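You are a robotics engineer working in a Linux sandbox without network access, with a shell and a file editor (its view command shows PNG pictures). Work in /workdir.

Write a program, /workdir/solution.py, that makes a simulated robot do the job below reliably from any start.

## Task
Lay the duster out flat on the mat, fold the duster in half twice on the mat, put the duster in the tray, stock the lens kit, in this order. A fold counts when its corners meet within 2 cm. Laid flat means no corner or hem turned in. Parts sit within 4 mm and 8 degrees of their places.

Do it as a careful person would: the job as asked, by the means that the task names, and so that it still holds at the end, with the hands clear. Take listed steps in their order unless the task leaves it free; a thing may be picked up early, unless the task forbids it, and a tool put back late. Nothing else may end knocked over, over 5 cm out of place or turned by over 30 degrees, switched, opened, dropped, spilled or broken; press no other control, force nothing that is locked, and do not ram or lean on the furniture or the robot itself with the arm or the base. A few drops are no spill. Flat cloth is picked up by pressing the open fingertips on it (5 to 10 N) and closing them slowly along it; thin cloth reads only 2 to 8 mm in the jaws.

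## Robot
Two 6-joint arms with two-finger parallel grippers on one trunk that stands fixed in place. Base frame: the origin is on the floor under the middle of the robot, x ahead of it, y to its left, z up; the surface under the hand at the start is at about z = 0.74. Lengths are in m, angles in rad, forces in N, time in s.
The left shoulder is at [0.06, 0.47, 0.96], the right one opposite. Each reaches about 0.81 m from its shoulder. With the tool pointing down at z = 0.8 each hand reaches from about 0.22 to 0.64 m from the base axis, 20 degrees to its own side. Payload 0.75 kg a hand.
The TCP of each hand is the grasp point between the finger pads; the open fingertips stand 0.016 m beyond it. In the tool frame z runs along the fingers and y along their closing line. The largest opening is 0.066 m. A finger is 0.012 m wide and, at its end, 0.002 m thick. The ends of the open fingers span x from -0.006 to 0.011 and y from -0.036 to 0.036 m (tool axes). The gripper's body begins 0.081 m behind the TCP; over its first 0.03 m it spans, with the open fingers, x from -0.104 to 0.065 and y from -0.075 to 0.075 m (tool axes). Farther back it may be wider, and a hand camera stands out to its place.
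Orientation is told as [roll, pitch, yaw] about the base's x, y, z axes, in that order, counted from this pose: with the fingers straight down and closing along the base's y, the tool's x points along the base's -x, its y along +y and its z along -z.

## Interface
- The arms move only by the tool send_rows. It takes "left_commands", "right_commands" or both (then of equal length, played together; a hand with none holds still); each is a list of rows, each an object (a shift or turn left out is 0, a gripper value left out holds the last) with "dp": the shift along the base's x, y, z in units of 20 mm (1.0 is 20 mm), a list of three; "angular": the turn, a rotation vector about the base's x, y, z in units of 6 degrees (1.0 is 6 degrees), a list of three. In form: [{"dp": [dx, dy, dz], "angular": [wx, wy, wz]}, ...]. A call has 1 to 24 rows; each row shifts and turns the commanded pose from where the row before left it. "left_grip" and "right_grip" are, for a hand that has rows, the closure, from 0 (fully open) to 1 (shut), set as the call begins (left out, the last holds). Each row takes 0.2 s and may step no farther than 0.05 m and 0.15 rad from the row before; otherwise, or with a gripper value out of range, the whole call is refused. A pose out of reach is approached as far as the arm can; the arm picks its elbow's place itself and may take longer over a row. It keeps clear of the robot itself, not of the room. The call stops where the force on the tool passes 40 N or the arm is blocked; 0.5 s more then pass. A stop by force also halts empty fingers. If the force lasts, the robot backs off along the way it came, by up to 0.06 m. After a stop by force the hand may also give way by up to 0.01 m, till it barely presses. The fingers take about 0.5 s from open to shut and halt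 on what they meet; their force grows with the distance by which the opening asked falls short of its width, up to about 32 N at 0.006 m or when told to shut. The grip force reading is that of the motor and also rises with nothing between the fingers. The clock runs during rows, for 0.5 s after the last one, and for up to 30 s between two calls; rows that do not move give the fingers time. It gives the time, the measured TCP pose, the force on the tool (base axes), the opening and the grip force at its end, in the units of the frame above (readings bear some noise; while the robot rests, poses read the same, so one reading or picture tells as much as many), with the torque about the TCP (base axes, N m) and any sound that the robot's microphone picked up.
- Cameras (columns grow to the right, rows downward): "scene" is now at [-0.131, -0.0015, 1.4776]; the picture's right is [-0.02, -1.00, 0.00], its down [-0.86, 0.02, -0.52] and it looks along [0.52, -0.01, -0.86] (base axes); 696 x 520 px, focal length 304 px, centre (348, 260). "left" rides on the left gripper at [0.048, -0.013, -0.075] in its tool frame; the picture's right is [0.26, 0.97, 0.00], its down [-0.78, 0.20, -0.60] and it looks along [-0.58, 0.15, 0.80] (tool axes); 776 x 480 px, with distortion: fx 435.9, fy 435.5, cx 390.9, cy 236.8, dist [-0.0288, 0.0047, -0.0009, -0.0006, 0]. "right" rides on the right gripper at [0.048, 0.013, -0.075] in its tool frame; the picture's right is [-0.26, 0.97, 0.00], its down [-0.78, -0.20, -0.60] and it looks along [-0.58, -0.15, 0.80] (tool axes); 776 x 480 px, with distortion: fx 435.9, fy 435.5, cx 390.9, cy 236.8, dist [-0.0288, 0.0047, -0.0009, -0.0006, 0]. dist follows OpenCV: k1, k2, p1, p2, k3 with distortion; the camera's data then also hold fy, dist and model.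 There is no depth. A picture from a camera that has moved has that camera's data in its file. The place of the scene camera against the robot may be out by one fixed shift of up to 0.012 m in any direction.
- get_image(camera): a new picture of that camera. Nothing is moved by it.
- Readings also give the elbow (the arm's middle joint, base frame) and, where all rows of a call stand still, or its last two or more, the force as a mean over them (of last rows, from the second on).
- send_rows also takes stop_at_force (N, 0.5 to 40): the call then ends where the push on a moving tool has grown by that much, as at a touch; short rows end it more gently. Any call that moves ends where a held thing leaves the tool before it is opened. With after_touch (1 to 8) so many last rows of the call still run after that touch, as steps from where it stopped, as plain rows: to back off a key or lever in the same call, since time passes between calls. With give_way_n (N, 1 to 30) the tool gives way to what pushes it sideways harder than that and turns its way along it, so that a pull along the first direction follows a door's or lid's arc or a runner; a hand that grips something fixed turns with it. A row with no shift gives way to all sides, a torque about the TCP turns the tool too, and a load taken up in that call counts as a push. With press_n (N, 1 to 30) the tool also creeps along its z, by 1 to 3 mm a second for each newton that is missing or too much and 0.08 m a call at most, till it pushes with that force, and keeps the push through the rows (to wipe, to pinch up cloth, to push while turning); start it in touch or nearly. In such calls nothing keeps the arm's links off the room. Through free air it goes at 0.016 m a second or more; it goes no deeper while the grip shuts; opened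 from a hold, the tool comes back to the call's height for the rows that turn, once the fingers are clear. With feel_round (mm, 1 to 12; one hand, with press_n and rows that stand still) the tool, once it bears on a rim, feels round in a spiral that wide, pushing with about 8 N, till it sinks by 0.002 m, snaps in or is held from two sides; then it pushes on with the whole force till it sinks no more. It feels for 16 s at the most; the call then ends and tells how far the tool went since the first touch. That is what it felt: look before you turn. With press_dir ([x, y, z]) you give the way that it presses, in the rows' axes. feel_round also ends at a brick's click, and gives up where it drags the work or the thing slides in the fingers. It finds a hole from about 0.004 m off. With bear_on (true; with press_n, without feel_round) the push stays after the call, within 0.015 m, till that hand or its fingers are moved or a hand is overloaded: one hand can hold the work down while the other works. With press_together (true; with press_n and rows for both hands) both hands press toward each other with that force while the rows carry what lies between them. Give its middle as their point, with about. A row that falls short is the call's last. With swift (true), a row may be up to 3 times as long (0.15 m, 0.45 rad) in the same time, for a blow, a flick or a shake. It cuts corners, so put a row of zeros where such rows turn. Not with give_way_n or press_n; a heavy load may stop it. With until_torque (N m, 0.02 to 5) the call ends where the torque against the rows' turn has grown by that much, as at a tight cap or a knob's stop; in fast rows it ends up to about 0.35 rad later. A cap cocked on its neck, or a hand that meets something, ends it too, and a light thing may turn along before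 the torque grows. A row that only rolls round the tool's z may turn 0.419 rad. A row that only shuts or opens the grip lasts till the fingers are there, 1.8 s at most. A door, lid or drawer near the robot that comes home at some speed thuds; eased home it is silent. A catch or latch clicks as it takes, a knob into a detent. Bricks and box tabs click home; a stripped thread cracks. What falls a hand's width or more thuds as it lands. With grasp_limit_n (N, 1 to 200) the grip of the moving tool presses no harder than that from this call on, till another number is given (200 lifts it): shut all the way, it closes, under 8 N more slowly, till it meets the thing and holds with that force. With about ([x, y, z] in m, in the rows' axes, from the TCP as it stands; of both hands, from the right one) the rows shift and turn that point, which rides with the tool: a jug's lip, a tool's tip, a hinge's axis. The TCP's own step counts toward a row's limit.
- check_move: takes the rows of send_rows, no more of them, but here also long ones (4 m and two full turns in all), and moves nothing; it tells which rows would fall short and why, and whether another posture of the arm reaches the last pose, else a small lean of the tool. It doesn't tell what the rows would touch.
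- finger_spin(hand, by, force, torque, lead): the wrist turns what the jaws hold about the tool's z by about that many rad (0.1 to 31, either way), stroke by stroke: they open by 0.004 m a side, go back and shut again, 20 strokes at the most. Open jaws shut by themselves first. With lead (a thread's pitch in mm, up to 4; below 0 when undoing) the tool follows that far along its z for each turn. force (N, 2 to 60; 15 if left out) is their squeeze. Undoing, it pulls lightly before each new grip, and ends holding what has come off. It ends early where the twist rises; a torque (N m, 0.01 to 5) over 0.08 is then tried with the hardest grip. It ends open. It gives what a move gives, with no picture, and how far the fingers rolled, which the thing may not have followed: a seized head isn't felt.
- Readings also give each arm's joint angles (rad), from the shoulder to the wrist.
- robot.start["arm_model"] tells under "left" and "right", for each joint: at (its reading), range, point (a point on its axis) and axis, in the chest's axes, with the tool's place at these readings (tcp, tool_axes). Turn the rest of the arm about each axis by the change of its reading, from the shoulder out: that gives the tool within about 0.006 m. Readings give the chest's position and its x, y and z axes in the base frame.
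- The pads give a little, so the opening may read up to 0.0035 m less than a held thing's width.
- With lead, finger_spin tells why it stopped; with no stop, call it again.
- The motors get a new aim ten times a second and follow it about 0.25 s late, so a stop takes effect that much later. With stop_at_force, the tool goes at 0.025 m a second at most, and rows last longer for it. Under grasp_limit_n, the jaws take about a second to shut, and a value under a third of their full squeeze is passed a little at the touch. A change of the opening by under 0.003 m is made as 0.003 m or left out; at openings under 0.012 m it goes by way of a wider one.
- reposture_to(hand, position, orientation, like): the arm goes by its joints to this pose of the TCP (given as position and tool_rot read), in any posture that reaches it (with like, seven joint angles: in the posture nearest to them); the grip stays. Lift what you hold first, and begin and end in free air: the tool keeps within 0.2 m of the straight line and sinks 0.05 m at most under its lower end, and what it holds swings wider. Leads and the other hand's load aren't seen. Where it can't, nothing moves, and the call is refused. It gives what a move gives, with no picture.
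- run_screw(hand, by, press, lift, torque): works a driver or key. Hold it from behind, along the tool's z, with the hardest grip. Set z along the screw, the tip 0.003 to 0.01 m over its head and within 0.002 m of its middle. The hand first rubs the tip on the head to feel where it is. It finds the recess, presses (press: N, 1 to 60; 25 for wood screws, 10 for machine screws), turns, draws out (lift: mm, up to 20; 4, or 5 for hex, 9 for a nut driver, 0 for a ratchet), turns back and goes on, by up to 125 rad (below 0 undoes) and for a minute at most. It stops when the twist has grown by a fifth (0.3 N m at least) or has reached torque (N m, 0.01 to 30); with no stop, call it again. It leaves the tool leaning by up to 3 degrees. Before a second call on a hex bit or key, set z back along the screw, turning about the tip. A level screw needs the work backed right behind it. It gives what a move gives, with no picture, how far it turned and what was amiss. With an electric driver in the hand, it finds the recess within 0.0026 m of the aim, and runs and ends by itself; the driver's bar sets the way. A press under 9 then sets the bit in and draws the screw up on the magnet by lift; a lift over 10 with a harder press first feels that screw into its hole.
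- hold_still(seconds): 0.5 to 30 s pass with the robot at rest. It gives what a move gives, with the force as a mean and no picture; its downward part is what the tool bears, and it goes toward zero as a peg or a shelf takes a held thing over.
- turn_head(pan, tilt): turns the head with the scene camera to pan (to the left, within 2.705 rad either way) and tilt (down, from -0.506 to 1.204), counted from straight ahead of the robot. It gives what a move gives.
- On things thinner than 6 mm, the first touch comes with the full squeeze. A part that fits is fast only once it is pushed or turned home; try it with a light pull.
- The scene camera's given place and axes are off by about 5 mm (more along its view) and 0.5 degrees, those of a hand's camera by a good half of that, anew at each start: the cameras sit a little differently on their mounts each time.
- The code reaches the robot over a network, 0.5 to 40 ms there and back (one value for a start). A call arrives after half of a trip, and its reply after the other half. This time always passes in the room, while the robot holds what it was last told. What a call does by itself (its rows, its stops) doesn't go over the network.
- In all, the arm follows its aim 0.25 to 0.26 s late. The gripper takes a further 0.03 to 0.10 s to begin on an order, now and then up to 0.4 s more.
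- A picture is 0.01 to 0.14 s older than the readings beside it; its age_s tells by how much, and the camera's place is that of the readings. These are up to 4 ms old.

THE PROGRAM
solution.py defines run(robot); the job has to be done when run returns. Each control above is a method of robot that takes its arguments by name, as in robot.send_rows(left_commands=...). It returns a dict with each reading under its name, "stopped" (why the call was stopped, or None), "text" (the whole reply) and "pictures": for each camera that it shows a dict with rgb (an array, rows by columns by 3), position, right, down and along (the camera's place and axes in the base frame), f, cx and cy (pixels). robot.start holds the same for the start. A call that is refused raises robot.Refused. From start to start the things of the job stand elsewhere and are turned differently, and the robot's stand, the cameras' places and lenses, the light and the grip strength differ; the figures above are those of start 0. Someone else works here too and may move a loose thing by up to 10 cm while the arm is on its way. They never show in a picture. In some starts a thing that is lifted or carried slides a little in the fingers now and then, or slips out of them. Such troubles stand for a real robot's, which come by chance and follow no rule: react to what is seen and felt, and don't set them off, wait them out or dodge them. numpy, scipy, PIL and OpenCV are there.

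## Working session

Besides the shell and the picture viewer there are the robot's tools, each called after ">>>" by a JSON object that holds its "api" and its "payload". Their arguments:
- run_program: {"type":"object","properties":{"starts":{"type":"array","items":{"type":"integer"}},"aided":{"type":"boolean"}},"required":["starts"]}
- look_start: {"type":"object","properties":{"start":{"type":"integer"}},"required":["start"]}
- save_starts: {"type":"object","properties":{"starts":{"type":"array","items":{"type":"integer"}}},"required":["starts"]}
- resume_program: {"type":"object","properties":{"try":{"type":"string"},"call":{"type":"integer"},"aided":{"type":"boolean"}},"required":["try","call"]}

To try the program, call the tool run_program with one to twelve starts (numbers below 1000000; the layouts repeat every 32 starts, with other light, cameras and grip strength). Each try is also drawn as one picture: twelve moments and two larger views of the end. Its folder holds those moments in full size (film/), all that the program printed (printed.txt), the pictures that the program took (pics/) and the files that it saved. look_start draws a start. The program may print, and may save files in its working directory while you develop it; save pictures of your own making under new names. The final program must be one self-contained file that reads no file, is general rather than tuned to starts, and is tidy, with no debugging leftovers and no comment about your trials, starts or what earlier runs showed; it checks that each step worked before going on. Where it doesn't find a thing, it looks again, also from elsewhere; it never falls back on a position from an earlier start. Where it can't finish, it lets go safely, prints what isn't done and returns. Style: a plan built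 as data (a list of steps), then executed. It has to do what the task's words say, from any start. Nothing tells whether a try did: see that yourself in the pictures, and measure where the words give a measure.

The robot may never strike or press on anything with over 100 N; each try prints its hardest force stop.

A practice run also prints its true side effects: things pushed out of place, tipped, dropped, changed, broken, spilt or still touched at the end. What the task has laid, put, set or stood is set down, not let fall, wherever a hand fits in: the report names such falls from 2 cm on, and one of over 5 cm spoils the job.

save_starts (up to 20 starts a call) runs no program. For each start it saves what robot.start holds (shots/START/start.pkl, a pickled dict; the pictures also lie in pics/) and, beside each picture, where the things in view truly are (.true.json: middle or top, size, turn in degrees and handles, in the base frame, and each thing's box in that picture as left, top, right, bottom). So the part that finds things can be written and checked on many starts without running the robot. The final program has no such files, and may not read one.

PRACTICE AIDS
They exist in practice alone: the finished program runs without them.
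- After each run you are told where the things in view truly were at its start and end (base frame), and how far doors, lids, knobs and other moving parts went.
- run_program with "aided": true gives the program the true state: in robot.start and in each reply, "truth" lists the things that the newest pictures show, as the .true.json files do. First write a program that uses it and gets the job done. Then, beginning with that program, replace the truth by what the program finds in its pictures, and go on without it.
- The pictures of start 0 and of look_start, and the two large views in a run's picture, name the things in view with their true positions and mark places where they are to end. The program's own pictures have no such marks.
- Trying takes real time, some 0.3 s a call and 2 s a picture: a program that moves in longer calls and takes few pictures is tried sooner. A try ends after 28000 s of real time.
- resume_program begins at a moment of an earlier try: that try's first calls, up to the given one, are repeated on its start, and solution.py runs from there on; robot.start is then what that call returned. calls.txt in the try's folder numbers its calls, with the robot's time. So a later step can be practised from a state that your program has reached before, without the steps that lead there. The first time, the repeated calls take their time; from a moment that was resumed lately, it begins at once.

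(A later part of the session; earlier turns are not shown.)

```bash
cd /workdir; cat src/50_spread.py
```

```text
# ---------------------------------------------------------------- spreading the duster

DIAGONAL = 0.355


def duster_outline(rig, mat, note=""):
    """The duster's outline on the table, as the scene camera sees it."""
    view = rig.look("scene")
    chart = view.from_above(mat, 0.33, 0.0015, TABLE + 0.002)
    mask = largest(opened(duster_mask(chart.rgb), 3))
    if mask.sum() < 500:
        raise Failed("the duster is not in sight")
    outline = outline_of(chart, mask)
    vp(view, chart, f"{note} A={area_of(outline):.4f}", [tip.point for tip in tips_of(outline)])  #D
    return outline


def area_of(outline):
    return cv2.contourArea(outline.astype(np.float32))


def hanging_cloth(rig, camera, top):
    """A view, and the pixels in it of the cloth that hangs below top."""
    view = rig.look(camera)
    mask = yellower_than_walls(view.rgb)
    if camera == "scene":
        mask &= ~(yellower_than_walls(rig.backdrop) & (cv2.absdiff(view.rgb, rig.backdrop).max(2) < 30))
        frame = view.project([top + [0, y, z] for y, z in [(-0.27, 0.02), (0.27, 0.02), (0.27, -0.52), (-0.27, -0.52)]])
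        mask &= cv2.fillConvexPoly(np.zeros(mask.shape), frame.round().astype(np.int32), 1) > 0
    return view, pixels_of(largest(opened(mask, 3)))


def upright(view, pixels, point, axis):
    """The places of pixels in the upright plane through a point that is square to the base's x (0) or y (1)."""
    rays = view.rays(pixels)
    return view.position + rays * (point[axis] - view.position[axis]) / rays[:, [axis]]


def hanging_shape(rig):
    """How far the duster hangs below the hands, and the area that it spans."""
    top = (rig.tips("left") + rig.tips("right")) / 2
    view, pixels = hanging_cloth(rig, "scene", top)
    if len(pixels) < 50:
        return SIDE, 0.0
    points = upright(view, pixels, top, 0)
    area = area_of(cv2.convexHull(points[:, 1:].astype(np.float32)))
    save("s", view.rgb[0:360, 170:530], [view.project(c) - [170, 0] for c in own()], f"D={top[2] - points[:, 2].min():.3f} A={area:.3f} {[off_corner(rig.tips(h)) for h in HANDS]}"); log("HANG", top, own() - top, span(rig), [(rig.width(h), rig.state[h + "_grip_force"]) for h in HANDS])  #D
    return np.clip(top[2] - points[:, 2].min(), 0.15, 0.33), area


def hands_holding(rig):
    return [hand for hand in HANDS if holding(rig, hand)]


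def near_edge(mat):
    return mat[0] - MAT_HALF[0] - 0.025


def in_the_open(mat, point):
    """Whether a place is clear of the tray and of the table's edge."""
    return point[1] > mat[1] - MAT_HALF[1] - 0.012 and point[0] > near_edge(mat) + 0.01


def take_the_middle(rig, outline, opening):
    """Pinch up the duster far from its outline; with a narrow opening, its top layer only."""
    middle = max(grid_round(outline.mean(0), [0.06, 0.06], [0.01, 0.01]),
                 key=lambda p: cv2.pointPolygonTest(outline.astype(np.float32), p.tolist(), True))
    middle += rig.random.uniform(-0.008, 0.008, 2)
    options = [(wrist, hand) for hand in HANDS if (wrist := wrist_for(hand, middle, bearing(hand, middle), 20))]
    if not options:
        raise Failed("the duster is out of reach")
    wrist, hand = min(options)
    close_on(rig, {hand: middle}, {hand: wrist[1:]}, opening)


def take_an_end(rig, mat, outline):
    """Pinch any end of the duster, or else its middle, with the hand that gets there best."""
    options = [(tip.angle + Hold.across(tip).wrist(hand)[0] + 120 * rig.random.random(), hand, tip)
               for tip in tips_of(outline, bluntest=160) for hand in HANDS
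               if in_the_open(mat, tip.point - [0.015, 0.03]) and Hold.across(tip).wrist(hand)]
    if options:
        _, hand, tip = min(options, key=lambda option: option[0])
        pinch(rig, {hand: Hold.across(tip)})
    else:
        take_the_middle(rig, outline, PINCH_OPENING)


def dangle(rig, mat, hand, roll):
    """Let the duster hang from one raised hand, leaving its jaws that far round from the top."""
    top = np.array([0.39, 0.08 if hand == "left" else np.clip(mat[1] - 0.2, -0.08, -0.04), 1.40])
    ahead, now = bearing(hand, top), rig.pose(hand)
    raised = tips_at(top, top[2], ahead - SIDE_OF[hand] * roll + 90 * (1 - rig.trail[hand]), 72, ahead)
    rig.move({hand: [np.r_[now[:2], max(now[2], 1.05), now[3:]], raised]})
    rig.stay([hand], rows=8)


def level_at(hand, point, back=0.0):
    """The pose with level fingers that point across the table, their tips that far short of a point."""
    yaw = -90 * SIDE_OF[hand]
    return np.r_[point - (back + FINGERTIP) * at(towards(yaw), 0), yaw, 90 * towards(yaw)]


def lowest_of(points):
    return points[points[:, 2] < points[:, 2].min() + 0.003].mean(0)


def lean_of(points, tip, above):
    """How far the middle of the hanging cloth lies beside its tip, that far above it."""
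    band = points[(np.abs(points[:, 2] - tip[2] - above) < 0.003) & (norm(points - tip, axis=1) < above + 0.04)]
    return np.clip((band.min(0) + band.max(0)) / 2 - tip, -0.012, 0.012) * [1, 1, 0] if len(band) else np.zeros(3)


def lowest_corner(rig, hand, top, above):
    """Where to take the cloth that hangs from top, that far above its lowest tip; None if it is not seen."""
    scene, frontal = hanging_cloth(rig, "scene", top)
    if len(frontal) < 100:
        return None
    tip, sights = lowest_of(upright(scene, frontal, top, 0)), []
    save("s", scene.rgb[0:360, 170:530], [scene.project(c) - [170, 0] for c in [tip, *own()[np.argsort(own()[:, 2])[:1]]]], f"D={top[2] - tip[2]:.3f} {[off_corner(top)]}")  #D
    for back, lower, aside in [(0.15, 0.05, 0.0), (0.09, 0.02, 0.03), (0.09, 0.02, -0.03)]:
        rig.move({hand: level_at(hand, at(tip + [aside, 0, 0], max(tip[2] - lower, 0.92)), back)}, grip={hand: FULL_OPENING})
        view, pixels = hanging_cloth(rig, hand, top)
        if len(pixels) < 200:
            save("a", view.rgb, text="none")  #D
            return None
        tip = lowest_of(upright(view, pixels, tip, 1))
        save("a", view.rgb, [view.project(tip), view.project(own()[own()[:, 2].argmin()])] if len(own()) else [], f"{hand[0]} {off_corner(tip)}")  #D
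        sights.append((view.position, unit(tip - view.position)))
        tip[1] = lowest_of(upright(scene, frontal, tip, 0))[1]
    (one, from_one), (two, from_two) = sights[1:]
    ranges, gap = np.linalg.lstsq(np.c_[from_one, -from_two], two - one, rcond=None)[:2]
    crossing = two + ranges[1] * from_two
    log("TIP", "scene", (own()[own()[:, 2].argmin()] - tip) * 1000, "hand", (own()[own()[:, 2].argmin()] - crossing) * 1000, np.sqrt(gap.sum()) * 1000, norm(frontal - scene.project(crossing), axis=1).min())  #D
    if gap.sum() < 0.005 ** 2 and norm(frontal - scene.project(crossing), axis=1).min() < 5 and norm(crossing - tip) < 0.07:
        tip = crossing
    sideways = upright(view, pixels, tip, 1)
    tip = lowest_of(sideways)
    return tip + above * UP + lean_of(sideways, tip, above) + lean_of(upright(scene, frontal, tip, 0), tip, above)


def take_lowest_corner(rig, mat, holder):
    """Dangle the duster and take its lowest tip, which is a corner, with the other hand. True if both hold it."""
    taker = HANDS[holder == "left"]
    rig.trail[taker] = 1
    for roll, above in [(90, 0.02), (125, 0.025), (70, 0.03), (150, 0.035)]:
        dangle(rig, mat, holder, roll)
        if not holding(rig, holder):
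            break
        spot = lowest_corner(rig, taker, rig.tips(holder), above)
        if spot is not None:
            rig.settle({taker: level_at(taker, spot, 0.05)}, 0.004)
            rig.move({taker: level_at(taker, spot, -0.014)}, step=0.015)
            rig.settle({taker: level_at(taker, spot, -0.014)}, 0.004)
            rig.stay([taker], grip={taker: 0}, grasp_limit_n=200)
            rig.stay([taker], rows=2)
            hp(rig, taker, "air"); log("AIR", taker, rig.width(taker), rig.state[taker + "_grip_force"], off_corner(rig.tips(taker)), (own()[off_corner(rig.tips(taker))[0]] - rig.tips(taker)) if len(own()) else None, span(rig))  #D
            if holding(rig, taker) and (rig.width(taker) > 0.001 or not holding(rig, holder)):
                return holding(rig, holder)
            rig.stay([taker], grip={taker: FULL_OPENING})
            rig.move({taker: level_at(taker, spot, 0.2)})
    return False


def hand_over(rig, mat, holder):
    """Pass the duster on by its lowest corner, unless the hands then hold it by a whole diagonal."""
    if not take_lowest_corner(rig, mat, holder):
        if hands_holding(rig) == [holder]:
            rig.park([HANDS[holder == "left"]])
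            put_down(rig, mat, holder)
    elif span(rig) < DIAGONAL:
        hold_abreast(rig, mat, 0.9 * span(rig))
        rig.stay([holder], grip={holder: FULL_OPENING})
        rig.shift({holder: np.array([0, 0.06 * SIDE_OF[holder], 0.04])})


def put_down(rig, mat, hand):
    """Lower the duster from one hand onto the middle of the mat."""
    place = np.array([mat[0] - 0.08, min(mat[1], 0.12) if hand == "right" else mat[1]])
    yaw = bearing(hand, place)
    rig.move({hand: [tips_at(place + [0.04, 0], 1.2, yaw, 30), tips_at(place, TABLE + 0.04, yaw, 15)]})
    let_go(rig, [hand], FULL_OPENING)


def empty_hands(rig, mat):
    """Put down the duster if it is held."""
    hands = hands_holding(rig)
    if any(rig.tips(hand)[2] > 0.95 for hand in hands):
        for hand in hands[1:]:
            let_go(rig, [hand], FULL_OPENING)
            rig.park([hand])
        put_down(rig, mat, hands[0])
    elif hands:
        set_down(rig, hands)


def abreast(rig, y, width, x, z, tilt, lean=None):
    """Poses for the hands on a line across the table, the right one at y."""
    places = {"left": (x, y + width), "right": (x, y)}
    return {hand: tips_at(p, z, -87 * SIDE_OF[hand] * rig.trail[hand], tilt, bearing(hand, p) if lean is None else lean)
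            for hand, p in places.items()}


def hold_abreast(rig, mat, width):
    hung = abreast(rig, min(mat[1] - 0.14, 0.06), width, mat[0] - 0.04, 1.17, 35)
    lift = np.r_[max(0, 0.88 - min(rig.pose(hand)[2] for hand in HANDS)) * UP, 0, 0, 0]
    rig.move({hand: [rig.pose(hand) + lift, hung[hand]] for hand in HANDS})
    rig.move(hung)


def right_reach(y, distance):
    """How far ahead a place at y is when it has that distance from the right shoulder."""
    return SHOULDER["right"][0] + np.sqrt(distance ** 2 - (y - SHOULDER["right"][1]) ** 2)


def lay(rig, y, width, depth, touch, ending):
    """Let the hanging cloth touch down at x = touch, and trail it towards the robot through the last stations.

    Where the right hand falls far short of that, the cloth is swung out. True if both hands still hold it.
    """
    reached, hung = min(touch, right_reach(y, 0.755)), TABLE + depth
    log("LAY", width, depth, y, reached, touch)  #D
    if touch - reached > 0.08:
        parts = [([(reached - 0.14, hung + 0.04, 68)], 0.025),
                 ([(reached, hung + 0.025, 68), (reached, hung - 0.022, 68)], 0.048), (ending, 0.025)]
    else:
        parts = [([(reached, hung + 0.04, 35)], 0.025), ([(reached - 0.06, hung - 0.03, 35), *ending], 0.025)]
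    for stations, step in parts:
        poses = [abreast(rig, y, width, *station) for station in stations]
        rig.move({hand: [pose[hand] for pose in poses] for hand in HANDS}, step=step)
        if len(hands_holding(rig)) < 2:
            return False
        if step > 0.03: sv2(rig, "swung"); log("SWUNG", own())  #D
    return True


def take_next_corner(rig, mat, width, depth):
    """Lay down the triangle that hangs from a diagonal, and take its apex with the left hand."""
    y = np.clip(max(mat[1] - 0.15, 0.03), mat[1] - 0.18, mat[1] + 0.25 - width)
    near, rest = near_edge(mat) + 0.025, max(0.02, depth - 0.24)
    if not lay(rig, y, width, depth, near + min(depth, 0.24) + 0.08,
               [(near + 0.03, TABLE + rest + 0.03, 25), (near, TABLE + rest, 25)]):
        return
    set_down(rig, ["left"])
    rig.park(["left"])
    held, options = rig.tips("right")[:2], []
    for tip in tips_of(duster_outline(rig, mat, "laid")):
        hem = tip.point - held
        if hem[0] > 0.08 and norm(hem) > 0.22 and Hold.across(tip).wrist("left"):
            options.append((max(0, abs(norm(hem) - SIDE + 0.015) - 0.015) * 1000
                            + 0.5 * abs(tip.angle - 90) + 0.5 * heading(hem), tip))
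    log("NEXT", [(cost, tip.point, norm(tip.point - held), tip.angle, off_corner(tip.point)) for cost, tip in options])  #D
    if options:
        pinch(rig, {"left": Hold.across(min(options, key=lambda option: option[0])[1])})
    else:
        set_down(rig, ["right"])


def right_hem(mat):
    """The y at which the spread duster's right hem is clear of the tray and yet in reach."""
    return np.clip(-0.03, mat[1] - 0.188, mat[1] - 0.165)


def lay_over_edge(rig, mat, width, depth):
    """Trail the hanging cloth out till its held hem is past the table's edge, where it unfurls when let go."""
    edge = near_edge(mat)
    if not lay(rig, right_hem(mat) + 0.037, width, depth, edge + 0.40,
               [(edge + 0.03, TABLE + 0.08, 10), (edge - 0.035, TABLE + 0.06, 20, 180), (edge - 0.035, TABLE + 0.016, 30, 180)]):
        return
    rig.look("scene"); log("OVER", own())  #D
    rig.stay(HANDS, grip=dict.fromkeys(HANDS, 0.03))
    rig.shift({hand: np.array([0.04, 0, 0.08]) for hand in HANDS})


def hem_holds(mat, outline):
    """Holds at both ends of the cleanest hem that the hands can reach, in pleats that run along it; or None."""
    tips = [tip for tip in tips_of(outline, bluntest=135) if in_the_open(mat, tip.point)]
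    options = []
    for left, right in permutations(tips, 2):
        hem = left.point - right.point
        outward = towards(heading(hem) - 90)
        outward *= np.sign((left.point - outline.mean(0)) @ outward)
        beyond = (outline - left.point) @ outward
        if 0.22 < norm(hem) < 0.335 and -20 < heading(hem) < 130 and beyond.max() < 0.04 and beyond.min() < -0.1:
            sag = norm(outline - (left.point + right.point) / 2, axis=1).min()
            cost = 1000 * abs(norm(hem) - SIDE) + 0.5 * (abs(left.angle - 90) + abs(right.angle - 90)) + 500 * (beyond.max() + sag)
            options.append((cost + 0.1 * abs(heading(hem) - 90), {
                hand: Hold(Tip(tip.point, unit(outward + SIDE_OF[hand] * unit(hem)), 90), heading(hem),
                           -0.005 * outward - 0.02 * SIDE_OF[hand] * unit(hem)) for hand, tip in zip(HANDS, (left, right))}))
    log("HEMS", [(cost, [off_corner(hold.tip.point) for hold in holds.values()], [bool(hold.wrist(hand)) for hand, hold in holds.items()]) for cost, holds in options])  #D
    return next((holds for cost, holds in sorted(options, key=lambda option: option[0])
                 if cost < 120 and all(hold.wrist(hand) for hand, hold in holds.items())), None)


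def far_corners(outline):
    """The left and the right end of a far hem that lies at its full length; or None."""
    options = []
    for left, right in permutations(tips_of(outline, bluntest=125), 2):
        hem = left.point - right.point
        ahead = towards(heading(hem) - 90)
        if abs(norm(hem) - SIDE) < 0.028 and ahead[0] > 0.7 and np.max((outline - left.point) @ ahead) < 0.02:
            options.append((abs(norm(hem) - SIDE), [left.point, right.point]))
    return np.array(min(options, key=lambda option: option[0])[1]) if options else None


def lies_square(mat, outline):
    """Whether the cloth has its full width all the way from its far hem to the table's edge."""
    corners = far_corners(outline)
    if corners is None:
        return False
    along = unit(corners[0] - corners[1])
    on_table = outline[outline[:, 0] > near_edge(mat) + 0.015]
    across, behind = ((on_table - corners[1]) @ np.c_[along, towards(heading(along) + 90)]).T
    lengths = np.array([behind[np.abs(across - side) < 0.015].max(initial=0.01) for side in (0, norm(corners[0] - corners[1]))])
    ends = corners[::-1] + lengths[:, None] * towards(heading(along) + 90)
    fill = area_of(on_table) / (lengths.mean() * SIDE)
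    log("SQUARE", norm(corners[0] - corners[1]), lengths, ends, fill)  #D
    return fill > 0.95 and all(end[0] < near_edge(mat) + 0.03 or length > SIDE - 0.012 for end, length in zip(ends, lengths))


def next_strokes(corners, lags):
    """The strokes that bring the far corners on by their lags, or the whole duster aside; empty if none helps."""
    along = unit(corners[0] - corners[1])
    back = towards(heading(along) + 90)
    starts = corners + 0.015 * (back - np.outer([1, -1], along))
    share = share_in_reach("right", starts[1], lags[1])
    if share * lags[:, 0].min() > 0.025:
        return {hand: (start, start + share * lag) for hand, start, lag in zip(HANDS, starts, lags)}
    options = []
    if lags[:, 0].max() > 0.018:
        last = np.argmax(lags[:, 0])
        outward = 1 - 2 * last
        options.append((starts[last], np.array([min(lags[last, 0], np.ptp(lags[:, 0]) + 0.025),
                                                outward * np.clip(outward * lags[last, 1], 0.002, 0.01)])))
    aside = lags[:, 1].mean() - SIDE / 2 * back[1]
    if abs(aside) > (0.007 if aside < 0 and corners[1, 1] > 0.06 else 0.015):
        options.append((starts[int(aside < 0)] + (SIDE / 2 - 0.015) * back, np.array([0, aside])))
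    for start, shift in options:
        share, hand = max((share_in_reach(hand, start, shift), hand) for hand in HANDS)
        if share * shift[0] > 0.012 or share * abs(shift[1]) > 0.005 and not shift[0]:
            return {hand: (start, start + share * shift)}
    return {}


def draw_onto_mat(rig, mat):
    """Pull the duster onto the mat by its far corners: by both as far as the right hand reaches, then by turns."""
    far = mat[0] - MAT_HALF[0] + SIDE + 0.008
    goals = np.array([[far, right_hem(mat) + SIDE], [far, right_hem(mat)]])
    for _ in range(12):
        rig.park()
        corners = far_corners(duster_outline(rig, mat, "draw"))
        log("DRAW", corners is not None and goals - corners)  #D
        strokes = corners is not None and next_strokes(corners, goals - corners)
        if not strokes:
            return
        log("STROKES", strokes)  #D
        rig.rise(strokes, 0.82)
        drag(rig, strokes)


@dataclass
class Sheet:
    """The four-sided figure that an outline follows; corners run far left, far right, near right, near left."""
    corners: np.ndarray
    gaps: np.ndarray
    waviness: float

    @classmethod
    def of(cls, outline):
        box = cv2.boxPoints(cv2.minAreaRect(outline.astype(np.float32))).astype(float)
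        box = box[np.argsort(-wrap(heading((box - box.mean(0)).T) + 90))]
        corners = np.roll(box, -np.argmax(box @ [1, 1]), 0)
        for tolerance in (0.015, 0.005):
            lines = []
            for start, end in zip(corners, np.roll(corners, -1, 0)):
                along = unit(end - start)
                s, d = ((outline - start) @ np.c_[along, along[::-1] * [-1, 1]]).T
                near = (np.abs(d) < tolerance) & (s > 0.012) & (s < norm(end - start) - 0.012)
                slope, offset = np.polyfit(s[near], d[near], 1) if near.sum() > 15 else (0, 0)
                normal = along[::-1] * [-1, 1] - slope * along
                lines.append(np.r_[normal, normal @ start + offset])
            lines = np.array(lines)
            corners = np.array([np.linalg.solve(lines[[i - 1, i], :2], lines[[i - 1, i], 2]) for i in range(4)])
        return cls(corners, np.array([norm(outline - corner, axis=1).min() for corner in corners]),
                   np.abs(outline @ lines[:, :2].T - lines[:, 2]).min(1).max())

    @property
    def sides(self):
        return norm(np.roll(self.corners, -1, 0) - self.corners, axis=1)


def sheet_seen(rig, mat, note=""):
    rig.park()
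    sheet = Sheet.of(duster_outline(rig, mat, note))
    log("SHEET", note, sheet.corners, sheet.sides, sheet.gaps, sheet.waviness, [off_corner(c) for c in sheet.corners])  #D
    return sheet


def is_square(sheet, mat, side, leeway, unevenness):
    """Whether the sheet is a plain square of that size on the mat."""
    return (np.all(np.abs(sheet.sides - side) < leeway) and max(sheet.gaps.max(), sheet.waviness) < unevenness
            and np.all(np.abs(sheet.corners - mat) < MAT_HALF + 0.021))


def lies_flat(rig, mat):
    return is_square(sheet_seen(rig, mat, "flat?"), mat, SIDE, 0.014, 0.016)


def work_in_the_air(rig, mat):
    """Open out the duster between both hands, and go on as its shape allows."""
    diagonal = span(rig) > DIAGONAL
    width = span(rig) + 0.008
    hold_abreast(rig, mat, width)
    if not diagonal:
        stretch(rig, 0.275)
        width = max(width, span(rig) + 0.008)
    depth, area = hanging_shape(rig)
    if len(hands_holding(rig)) < 2:
        return
    if diagonal:
        take_next_corner(rig, mat, width, depth)
    elif area > 0.066 and depth > 0.25:
        lay_over_edge(rig, mat, width, depth)
    else:
        let_go(rig, [HANDS[rig.random.integers(2)]], FULL_OPENING)


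def duster_found(rig, mat):
    """The outline of the duster on the table; if it is not there, it may cling to a shut hand."""
    for hand in HANDS:
        try:
            return duster_outline(rig, mat, "free")
        except Failed:
            put_down(rig, mat, hand)
            rig.park()
    return duster_outline(rig, mat)


def spread(rig, mat):
    """Pass the duster from corner to corner till it hangs open, trail it out, and draw it onto the mat."""
    retakes, passes, drawn = 0, 0, False
    if rig.layered:
        empty_hands(rig, mat)
    for _ in range(70):
        hands = hands_holding(rig)
        log("ROUND", rig.state["time"], _calls[0], hands, retakes)  #D
        idle = [hand for hand in HANDS if hand not in hands]
        if hands and idle and rig.width(idle[0]) < 0.01:
            rig.stay(idle, grip={idle[0]: FULL_OPENING})
        rig.park(idle)
        if len(hands) == 2:
            work_in_the_air(rig, mat)
            passes, drawn = 0, False
        elif hands and passes > 3:
            put_down(rig, mat, hands[0])
            rig.layered = True
        elif hands:
            hand_over(rig, mat, hands[0])
            retakes, passes = 0, passes + 1
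        else:
            outline, passes = duster_found(rig, mat), 0
            if rig.layered:
                take_the_middle(rig, outline, rig.random.uniform(0.03, 0.038))
                rig.layered = not hands_holding(rig) and rig.random.random() < 0.7
            elif not drawn and lies_square(mat, outline):
                draw_onto_mat(rig, mat)
                drawn = True
                if lies_flat(rig, mat):
                    return
            elif area_of(outline) > 0.03 and retakes < 3 and (holds := hem_holds(mat, outline)):
                pinch(rig, holds)
                retakes += 1
            else:
                take_an_end(rig, mat, outline)
    raise Failed("the duster would not lie flat")
```

```bash
cd /workdir; cat src/10_geometry.py src/20_pictures.py src/25_fitting.py
```

```text
"""Spread the duster, fold it twice, lay it in the tray and stock the lens kit.

Lengths are in metres, angles in degrees, places in the base frame.  A hand's
pose is (x, y, z, yaw, lean_x, lean_y): the jaws close at right angles to the
heading yaw, and the fingers lean from straight down towards (lean_x, lean_y).
"""
from dataclasses import dataclass
from functools import partial
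from itertools import permutations

import cv2
import numpy as np
from numpy.linalg import norm
from scipy.ndimage import gaussian_filter1d, gaussian_laplace, minimum_filter1d
from scipy.optimize import least_squares
from scipy.spatial.transform import Rotation

HANDS, LEFT, RIGHT = ("left", "right"), ("left",), ("right",)
SIDE_OF = {"left": 1, "right": -1}
SHOULDER = {"left": np.array([0.06, 0.47, 0.96]), "right": np.array([0.06, -0.47, 0.96])}
UPPER_ARM, FOREARM, WRIST_TO_TCP = 0.3059, 0.3, 0.2
FINGERTIP, FULL_OPENING = 0.016, 0.066
PARKED = {"left": (0.25, 0.45, 1.05, -10, 10, 0), "right": (0.25, -0.33, 1.05, 30, 9, 5)}
POSE_SCALE = np.array([1, 1, 1, 0.002, 0.002, 0.002])
UP = np.array([0.0, 0.0, 1.0])
FINGERS_DOWN = np.diag([-1.0, 1.0, -1.0])

TABLE = 0.741
MAT_HALF = np.array([0.19, 0.20])
SIDE = 0.316


class Failed(Exception):
    """A step could not be done."""


# ---------------------------------------------------------------- geometry

def unit(v):
    return np.asarray(v, float) / norm(v)


def heading(v):
    return np.degrees(np.arctan2(v[1], v[0]))


def towards(angle):
    return np.array([np.cos(np.radians(angle)), np.sin(np.radians(angle))])


def wrap(angle):
    return (angle + 180) % 360 - 180


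def at(p, z):
    return np.array([p[0], p[1], z], float)


def bearing(hand, p):
    return heading((p[0] - SHOULDER[hand][0], p[1] - SHOULDER[hand][1]))


def turn(rotvec):
    return Rotation.from_rotvec(rotvec).as_matrix()


def turn_between(a, b):
    return Rotation.from_matrix(b @ a.T).as_rotvec()


def leaning(lean_x, lean_y):
    return turn(np.radians([lean_y, -lean_x, 0]))


def tool_axes(yaw, lean_x, lean_y):
    return leaning(lean_x, lean_y) @ turn(UP * np.radians(yaw)) @ FINGERS_DOWN


def lowest_edge(axes):
    """Where the fingertips first meet the table, from the TCP."""
    return axes @ [np.interp(-axes[2, 0], [-0.15, 0.15], [-0.003, 0.0075]), 0, FINGERTIP]


def tips_at(p, z, yaw, tilt=0, lean=None):
    """The pose with the fingertips over p at height z, tilted towards the heading lean (or yaw)."""
    wrist = np.r_[yaw, tilt * towards(yaw if lean is None else lean)]
    return np.r_[at(p, z) - lowest_edge(tool_axes(*wrist)), wrist]


def posture(hand, p, axes):
    """Joint angles (rad) for a pose, and the tool's twist per radian of each joint."""
    shoulder, along = SHOULDER[hand], axes[:, 2]
    wrist = p - WRIST_TO_TCP * along
    span = wrist - shoulder
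    length = np.clip(norm(span), 0.05, UPPER_ARM + FOREARM - 1e-4)
    outward = unit(at(span, 0))
    sideways = np.cross(UP, outward)
    lean = np.arctan2(span @ outward, span[2]) - np.arccos(
        (UPPER_ARM ** 2 + length ** 2 - FOREARM ** 2) / (2 * UPPER_ARM * length))
    bend = np.arccos((length ** 2 - UPPER_ARM ** 2 - FOREARM ** 2) / (2 * UPPER_ARM * FOREARM))
    elbow = shoulder + UPPER_ARM * (outward * np.sin(lean) + UP * np.cos(lean))
    forearm = outward * np.sin(lean + bend) + UP * np.cos(lean + bend)
    hinge = unit(np.cross(forearm, along) + 1e-9)
    angles = np.array([
        np.arctan2(span[1], span[0]), lean, bend,
        np.arctan2(sideways @ along, np.cross(sideways, forearm) @ along),
        np.arccos(np.clip(forearm @ along, -1, 1)),
        np.arctan2(np.cross(hinge, axes[:, 1]) @ along, hinge @ axes[:, 1])])
    about = np.array([UP, sideways, sideways, forearm, hinge, along])
    levers = p - np.array([shoulder, shoulder, elbow, wrist, wrist, wrist])
    return angles, np.c_[about, np.cross(about, levers)].T


def reachable(hand, pose, least_bend=0.4):
    """Whether a pose keeps clear of joint limits, full stretch and a straight wrist."""
    angles, _ = posture(hand, np.asarray(pose[:3], float), tool_axes(*pose[3:]))
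    roll = 2.7 if pose[2] > 0.9 else 1.5
    return bool(np.all(angles > [-1.7, -1.5, least_bend, -roll, 0.22, -2.85])
                and np.all(angles < [1.7, 1.37, 2.45, roll, 2.05, 2.85]))


def leant(pose, lean):
    """The pose with that much more lean, turned about the fingertips."""
    wrist = pose[3:] + np.r_[0, lean]
    return np.r_[pose[:3] + FINGERTIP * (tool_axes(*pose[3:]) - tool_axes(*wrist))[:, 2], wrist]


def within_reach(hand, pose):
    """The pose with the least added lean at which it is reachable; high up, with room to spare."""
    outward = towards(bearing(hand, pose))
    for least_bend in (np.interp(pose[2], [0.83, 0.95], [0.4, 0.75]), 0.55, 0.4, 0.25):
        for extra in sorted(range(-40, 82, 2), key=abs):
            if reachable(hand, leant(pose, extra * outward), least_bend):
                return leant(pose, extra * outward)
    return pose


# ---------------------------------------------------------------- pictures

@dataclass
class View:
    """A picture with its camera; the columns of axes are right, down and along."""
    rgb: np.ndarray
    position: np.ndarray
    axes: np.ndarray
    lens: np.ndarray
    distortion: np.ndarray

    @classmethod
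    def of(cls, picture):
        lens = [[picture["f"], 0, picture["cx"] - 0.5],
                [0, picture.get("fy", picture["f"]), picture["cy"] - 0.5], [0, 0, 1]]
        return cls(np.ascontiguousarray(picture["rgb"]), np.array(picture["position"], float),
                   np.column_stack([picture["right"], picture["down"], picture["along"]]),
                   np.array(lens, float), np.array(picture.get("dist", np.zeros(5)), float))

    def moved(self, twist, pivot):
        rotation = turn(twist[:3])
        return View(self.rgb, pivot + twist[3:] + rotation @ (self.position - pivot),
                    rotation @ self.axes, self.lens, self.distortion)

    def in_frame(self, origin, axes):
        return View(self.rgb, (self.position - origin) @ axes, axes.T @ self.axes, self.lens, self.distortion)

    def project(self, points):
        local = (np.asarray(points, float) - self.position) @ self.axes
        depth = np.maximum(local[..., 2], 1e-4)
        x, y = local[..., 0] / depth, local[..., 1] / depth
        k1, k2, p1, p2, k3 = self.distortion
        r2 = np.minimum(x * x + y * y, 3)
        gain = 1 + r2 * (k1 + r2 * (k2 + r2 * k3))
        x, y = (x * gain + 2 * p1 * x * y + p2 * (r2 + 2 * x * x),
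                y * gain + 2 * p2 * x * y + p1 * (r2 + 2 * y * y))
        return np.stack([x, y], -1) * self.lens.diagonal()[:2] + self.lens[:2, 2]

    def rays(self, pixels):
        pixels = np.asarray(pixels, float)
        flat = cv2.undistortPoints(pixels.reshape(-1, 1, 2), self.lens, self.distortion)
        return flat.reshape(pixels.shape) @ self.axes[:, :2].T + self.axes[:, 2]

    def on_plane(self, pixels, z=TABLE):
        rays = self.rays(pixels)
        return self.position + rays * (z - self.position[2]) / rays[..., 2:]

    def from_above(self, centre, half, cell, z=TABLE):
        """The plane at height z round centre, as a map with +x up and +y to the left."""
        steps = half - (np.arange(round(2 * half / cell)) + 0.5) * cell
        grid = np.stack(np.broadcast_arrays(centre[0] + steps[:, None], centre[1] + steps, z), -1)
        pixels = np.clip(self.project(grid), -1e4, 1e4).astype(np.float32)
        return Map(cv2.remap(self.rgb, pixels[..., 0], pixels[..., 1], cv2.INTER_CUBIC),
                   np.asarray(centre[:2]) + half - cell / 2, cell)


@dataclass
class Map:
    rgb: np.ndarray
    origin: np.ndarray
    cell: float

    def places(self, pixels):
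        return self.origin - np.asarray(pixels)[..., ::-1] * self.cell

    def pixels(self, places):
        return ((self.origin - np.asarray(places)[..., :2]) / self.cell)[..., ::-1]


def channels(rgb):
    return cv2.split(cv2.GaussianBlur(rgb, (0, 0), 0.8).astype(np.float32) + 1)


def grown(mask, size):
    return cv2.dilate(mask.astype(np.uint8), np.ones((size, size))) > 0


def opened(mask, size):
    return cv2.morphologyEx(mask.astype(np.uint8), cv2.MORPH_OPEN, np.ones((size, size))) > 0


def largest(mask):
    count, labels, stats, _ = cv2.connectedComponentsWithStats(mask.astype(np.uint8))
    return labels == 1 + np.argmax(stats[1:, 4]) if count > 1 else mask


def pixels_of(mask):
    return np.argwhere(mask)[:, ::-1].astype(float)


def sample(mask, pixels):
    """The mask's values at these pixels; False outside the picture."""
    columns, rows = np.moveaxis(np.clip(np.round(pixels), -1, mask.shape[::-1]).astype(int) + 1, -1, 0)
    return np.pad(mask, 1)[rows, columns]


def duster_mask(rgb):
    r, g, b = channels(rgb)
    return (r - b > 0.30 * r) & ((r > g) | (r > 245)) & (g > 0.62 * r) & (g - b > 0.2 * r) & (r > 50)


def yellower_than_walls(rgb):
    """The duster against the room, whose walls take on the camera's colour cast."""
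    r, g, b = channels(rgb)
    yellow = (g - b) / (g + b + 20)
    warm = (r > 0.98 * g) & (g > 0.62 * r)
    return warm & (yellow > np.percentile(yellow[warm & (g > 45)], 35) + 0.12)


@dataclass
class Tip:
    """A convex corner of the cloth's outline."""
    point: np.ndarray
    outward: np.ndarray
    angle: float


def outline_of(chart, mask, spacing=0.002):
    """The mask's outer border as evenly spaced places."""
    contours, _ = cv2.findContours(mask.astype(np.uint8), cv2.RETR_EXTERNAL, cv2.CHAIN_APPROX_NONE)
    border = chart.places(max(contours, key=len)[:, 0])
    border = gaussian_filter1d(border, 1.5, axis=0, mode="wrap")
    border = np.vstack([border, border[:1]])
    along = np.r_[0, np.cumsum(norm(np.diff(border, axis=0), axis=1))]
    even = np.arange(0, along[-1], spacing)
    return np.column_stack([np.interp(even, along, coordinate) for coordinate in border.T])


def tips_of(outline, arm=13, bluntest=140):
    """The corners of an outline, each measured between the points arm steps before and after it."""
    before, after = np.roll(outline, arm, 0) - outline, np.roll(outline, -arm, 0) - outline
    sense = np.sign(cv2.contourArea(outline.astype(np.float32), oriented=True))
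    angles = sense * (heading(before.T) - heading(after.T)) % 360
    sharpest = minimum_filter1d(angles, arm + 1, mode="wrap")
    return [Tip(outline[i], -unit(unit(before[i]) + unit(after[i])), angles[i])
            for i in np.flatnonzero((angles == sharpest) & (angles < bluntest))]


def mat_mask(rgb):
    r, g, b = channels(rgb)
    return largest(opened((b > 1.08 * g) & (b > 1.3 * r) & (b > 50), 3))


def mat_border(rgb):
    """Pixels where the mat meets the bare table."""
    r, g, b = channels(rgb)
    mat = mat_mask(rgb)
    bare = opened((g > 1.03 * b) & (g > 0.97 * r) & (g > 60), 5)
    border = mat & grown(~mat, 3) & grown(bare, 9) & ~grown(duster_mask(rgb), 17)
    pixels = pixels_of(border)
    return pixels[::max(1, len(pixels) // 150)]


def off_border(view, pixels, mat):
    """How far, in pixels, seen points are from the mat's outline."""
    points = view.on_plane(pixels)
    gap = np.max(np.abs(points[:, :2] - mat) - MAT_HALF, axis=1)
    sight = points - view.position
    return gap * view.lens[0, 0] * -sight[:, 2] / np.sum(sight ** 2, axis=1)


# ---------------------------------------------------------------- fitting shapes to pictures

def log_colours(view, blur=0.8):
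    return np.log(cv2.GaussianBlur(view.rgb.astype(np.float32), (0, 0), blur) + 12)


def read_at(picture, view, points):
    """The picture's values where it shows these points; not a number outside it."""
    pixels = np.clip(view.project(points), -1e4, 1e4).astype(np.float32).reshape(len(points), -1, 2)
    values = cv2.remap(picture, pixels[..., 0], pixels[..., 1], cv2.INTER_LINEAR, borderValue=[np.nan] * 4)
    return values.reshape(points.shape[:-1] + picture.shape[2:])


def grid_round(centre, half, step):
    lines = [middle + np.arange(-reach, reach + pace / 2, pace) for middle, reach, pace in zip(centre, half, step)]
    return np.stack(np.meshgrid(*lines), -1).reshape(-1, len(centre))


def fit(score, guess, spread, blurs):
    """The values near a guess that score best, and their score.

    Ever closer swarms of values are tried; score also takes the width of the edges that it is to look for.
    """
    random = np.random.default_rng(0)
    middle, scatter = np.zeros(len(guess)), np.eye(len(guess))
    for blur in np.geomspace(*blurs, 14):
        tries = random.multivariate_normal(middle, scatter, 300)
        scores = score(guess + tries * spread, blur) - 0.004 * np.sum(tries ** 2, axis=1)
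        best = tries[np.argsort(-scores)[:40]]
        scatter = 0.3 * scatter + 0.7 * (best - middle).T @ (best - middle) / len(best)
        middle = best.mean(0)
    found = guess + middle * spread
    return found, score(found[None], blurs[1])[0]


FINGER_EDGES = [((0.0146, 0.045, -0.0135), (0.0075, 0.0353, 0.0165), (1, 0, 0.6)),
                ((0.0075, 0.0333, 0.0165), (-0.0023, 0.0333, 0.0165), (0, -1, 0)),
                ((-0.0023, 0.0333, 0.0165), (-0.0076, 0.0333, -0.0135), (0, -1, 0))]


def camera_offset(views):
    """How far a hand's camera sits from its given place, by the open fingers in views in the tool's frame."""
    light = np.max([log_colours(view).mean(2) for view in views], axis=0)
    points = np.vstack([np.linspace(start, end, 13)[1:-1] for start, end, _ in FINGER_EDGES])
    outward = np.repeat([way for _, _, way in FINGER_EDGES], 11, axis=0)
    points, outward = (np.vstack([one, one * [1, -1, 1]]) for one in (points, outward))

    def score(offsets, blur):
        outside, inside = (read_at(light, views[0], points - offsets[:, None] + way * blur * outward) for way in (1, -1))
        return np.nan_to_num((outside - inside) / (np.abs(outside - inside) + 0.3)).mean(1)

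    return fit(score, np.zeros(3), np.full(3, 0.004), (0.003, 0.0003))[0]
```

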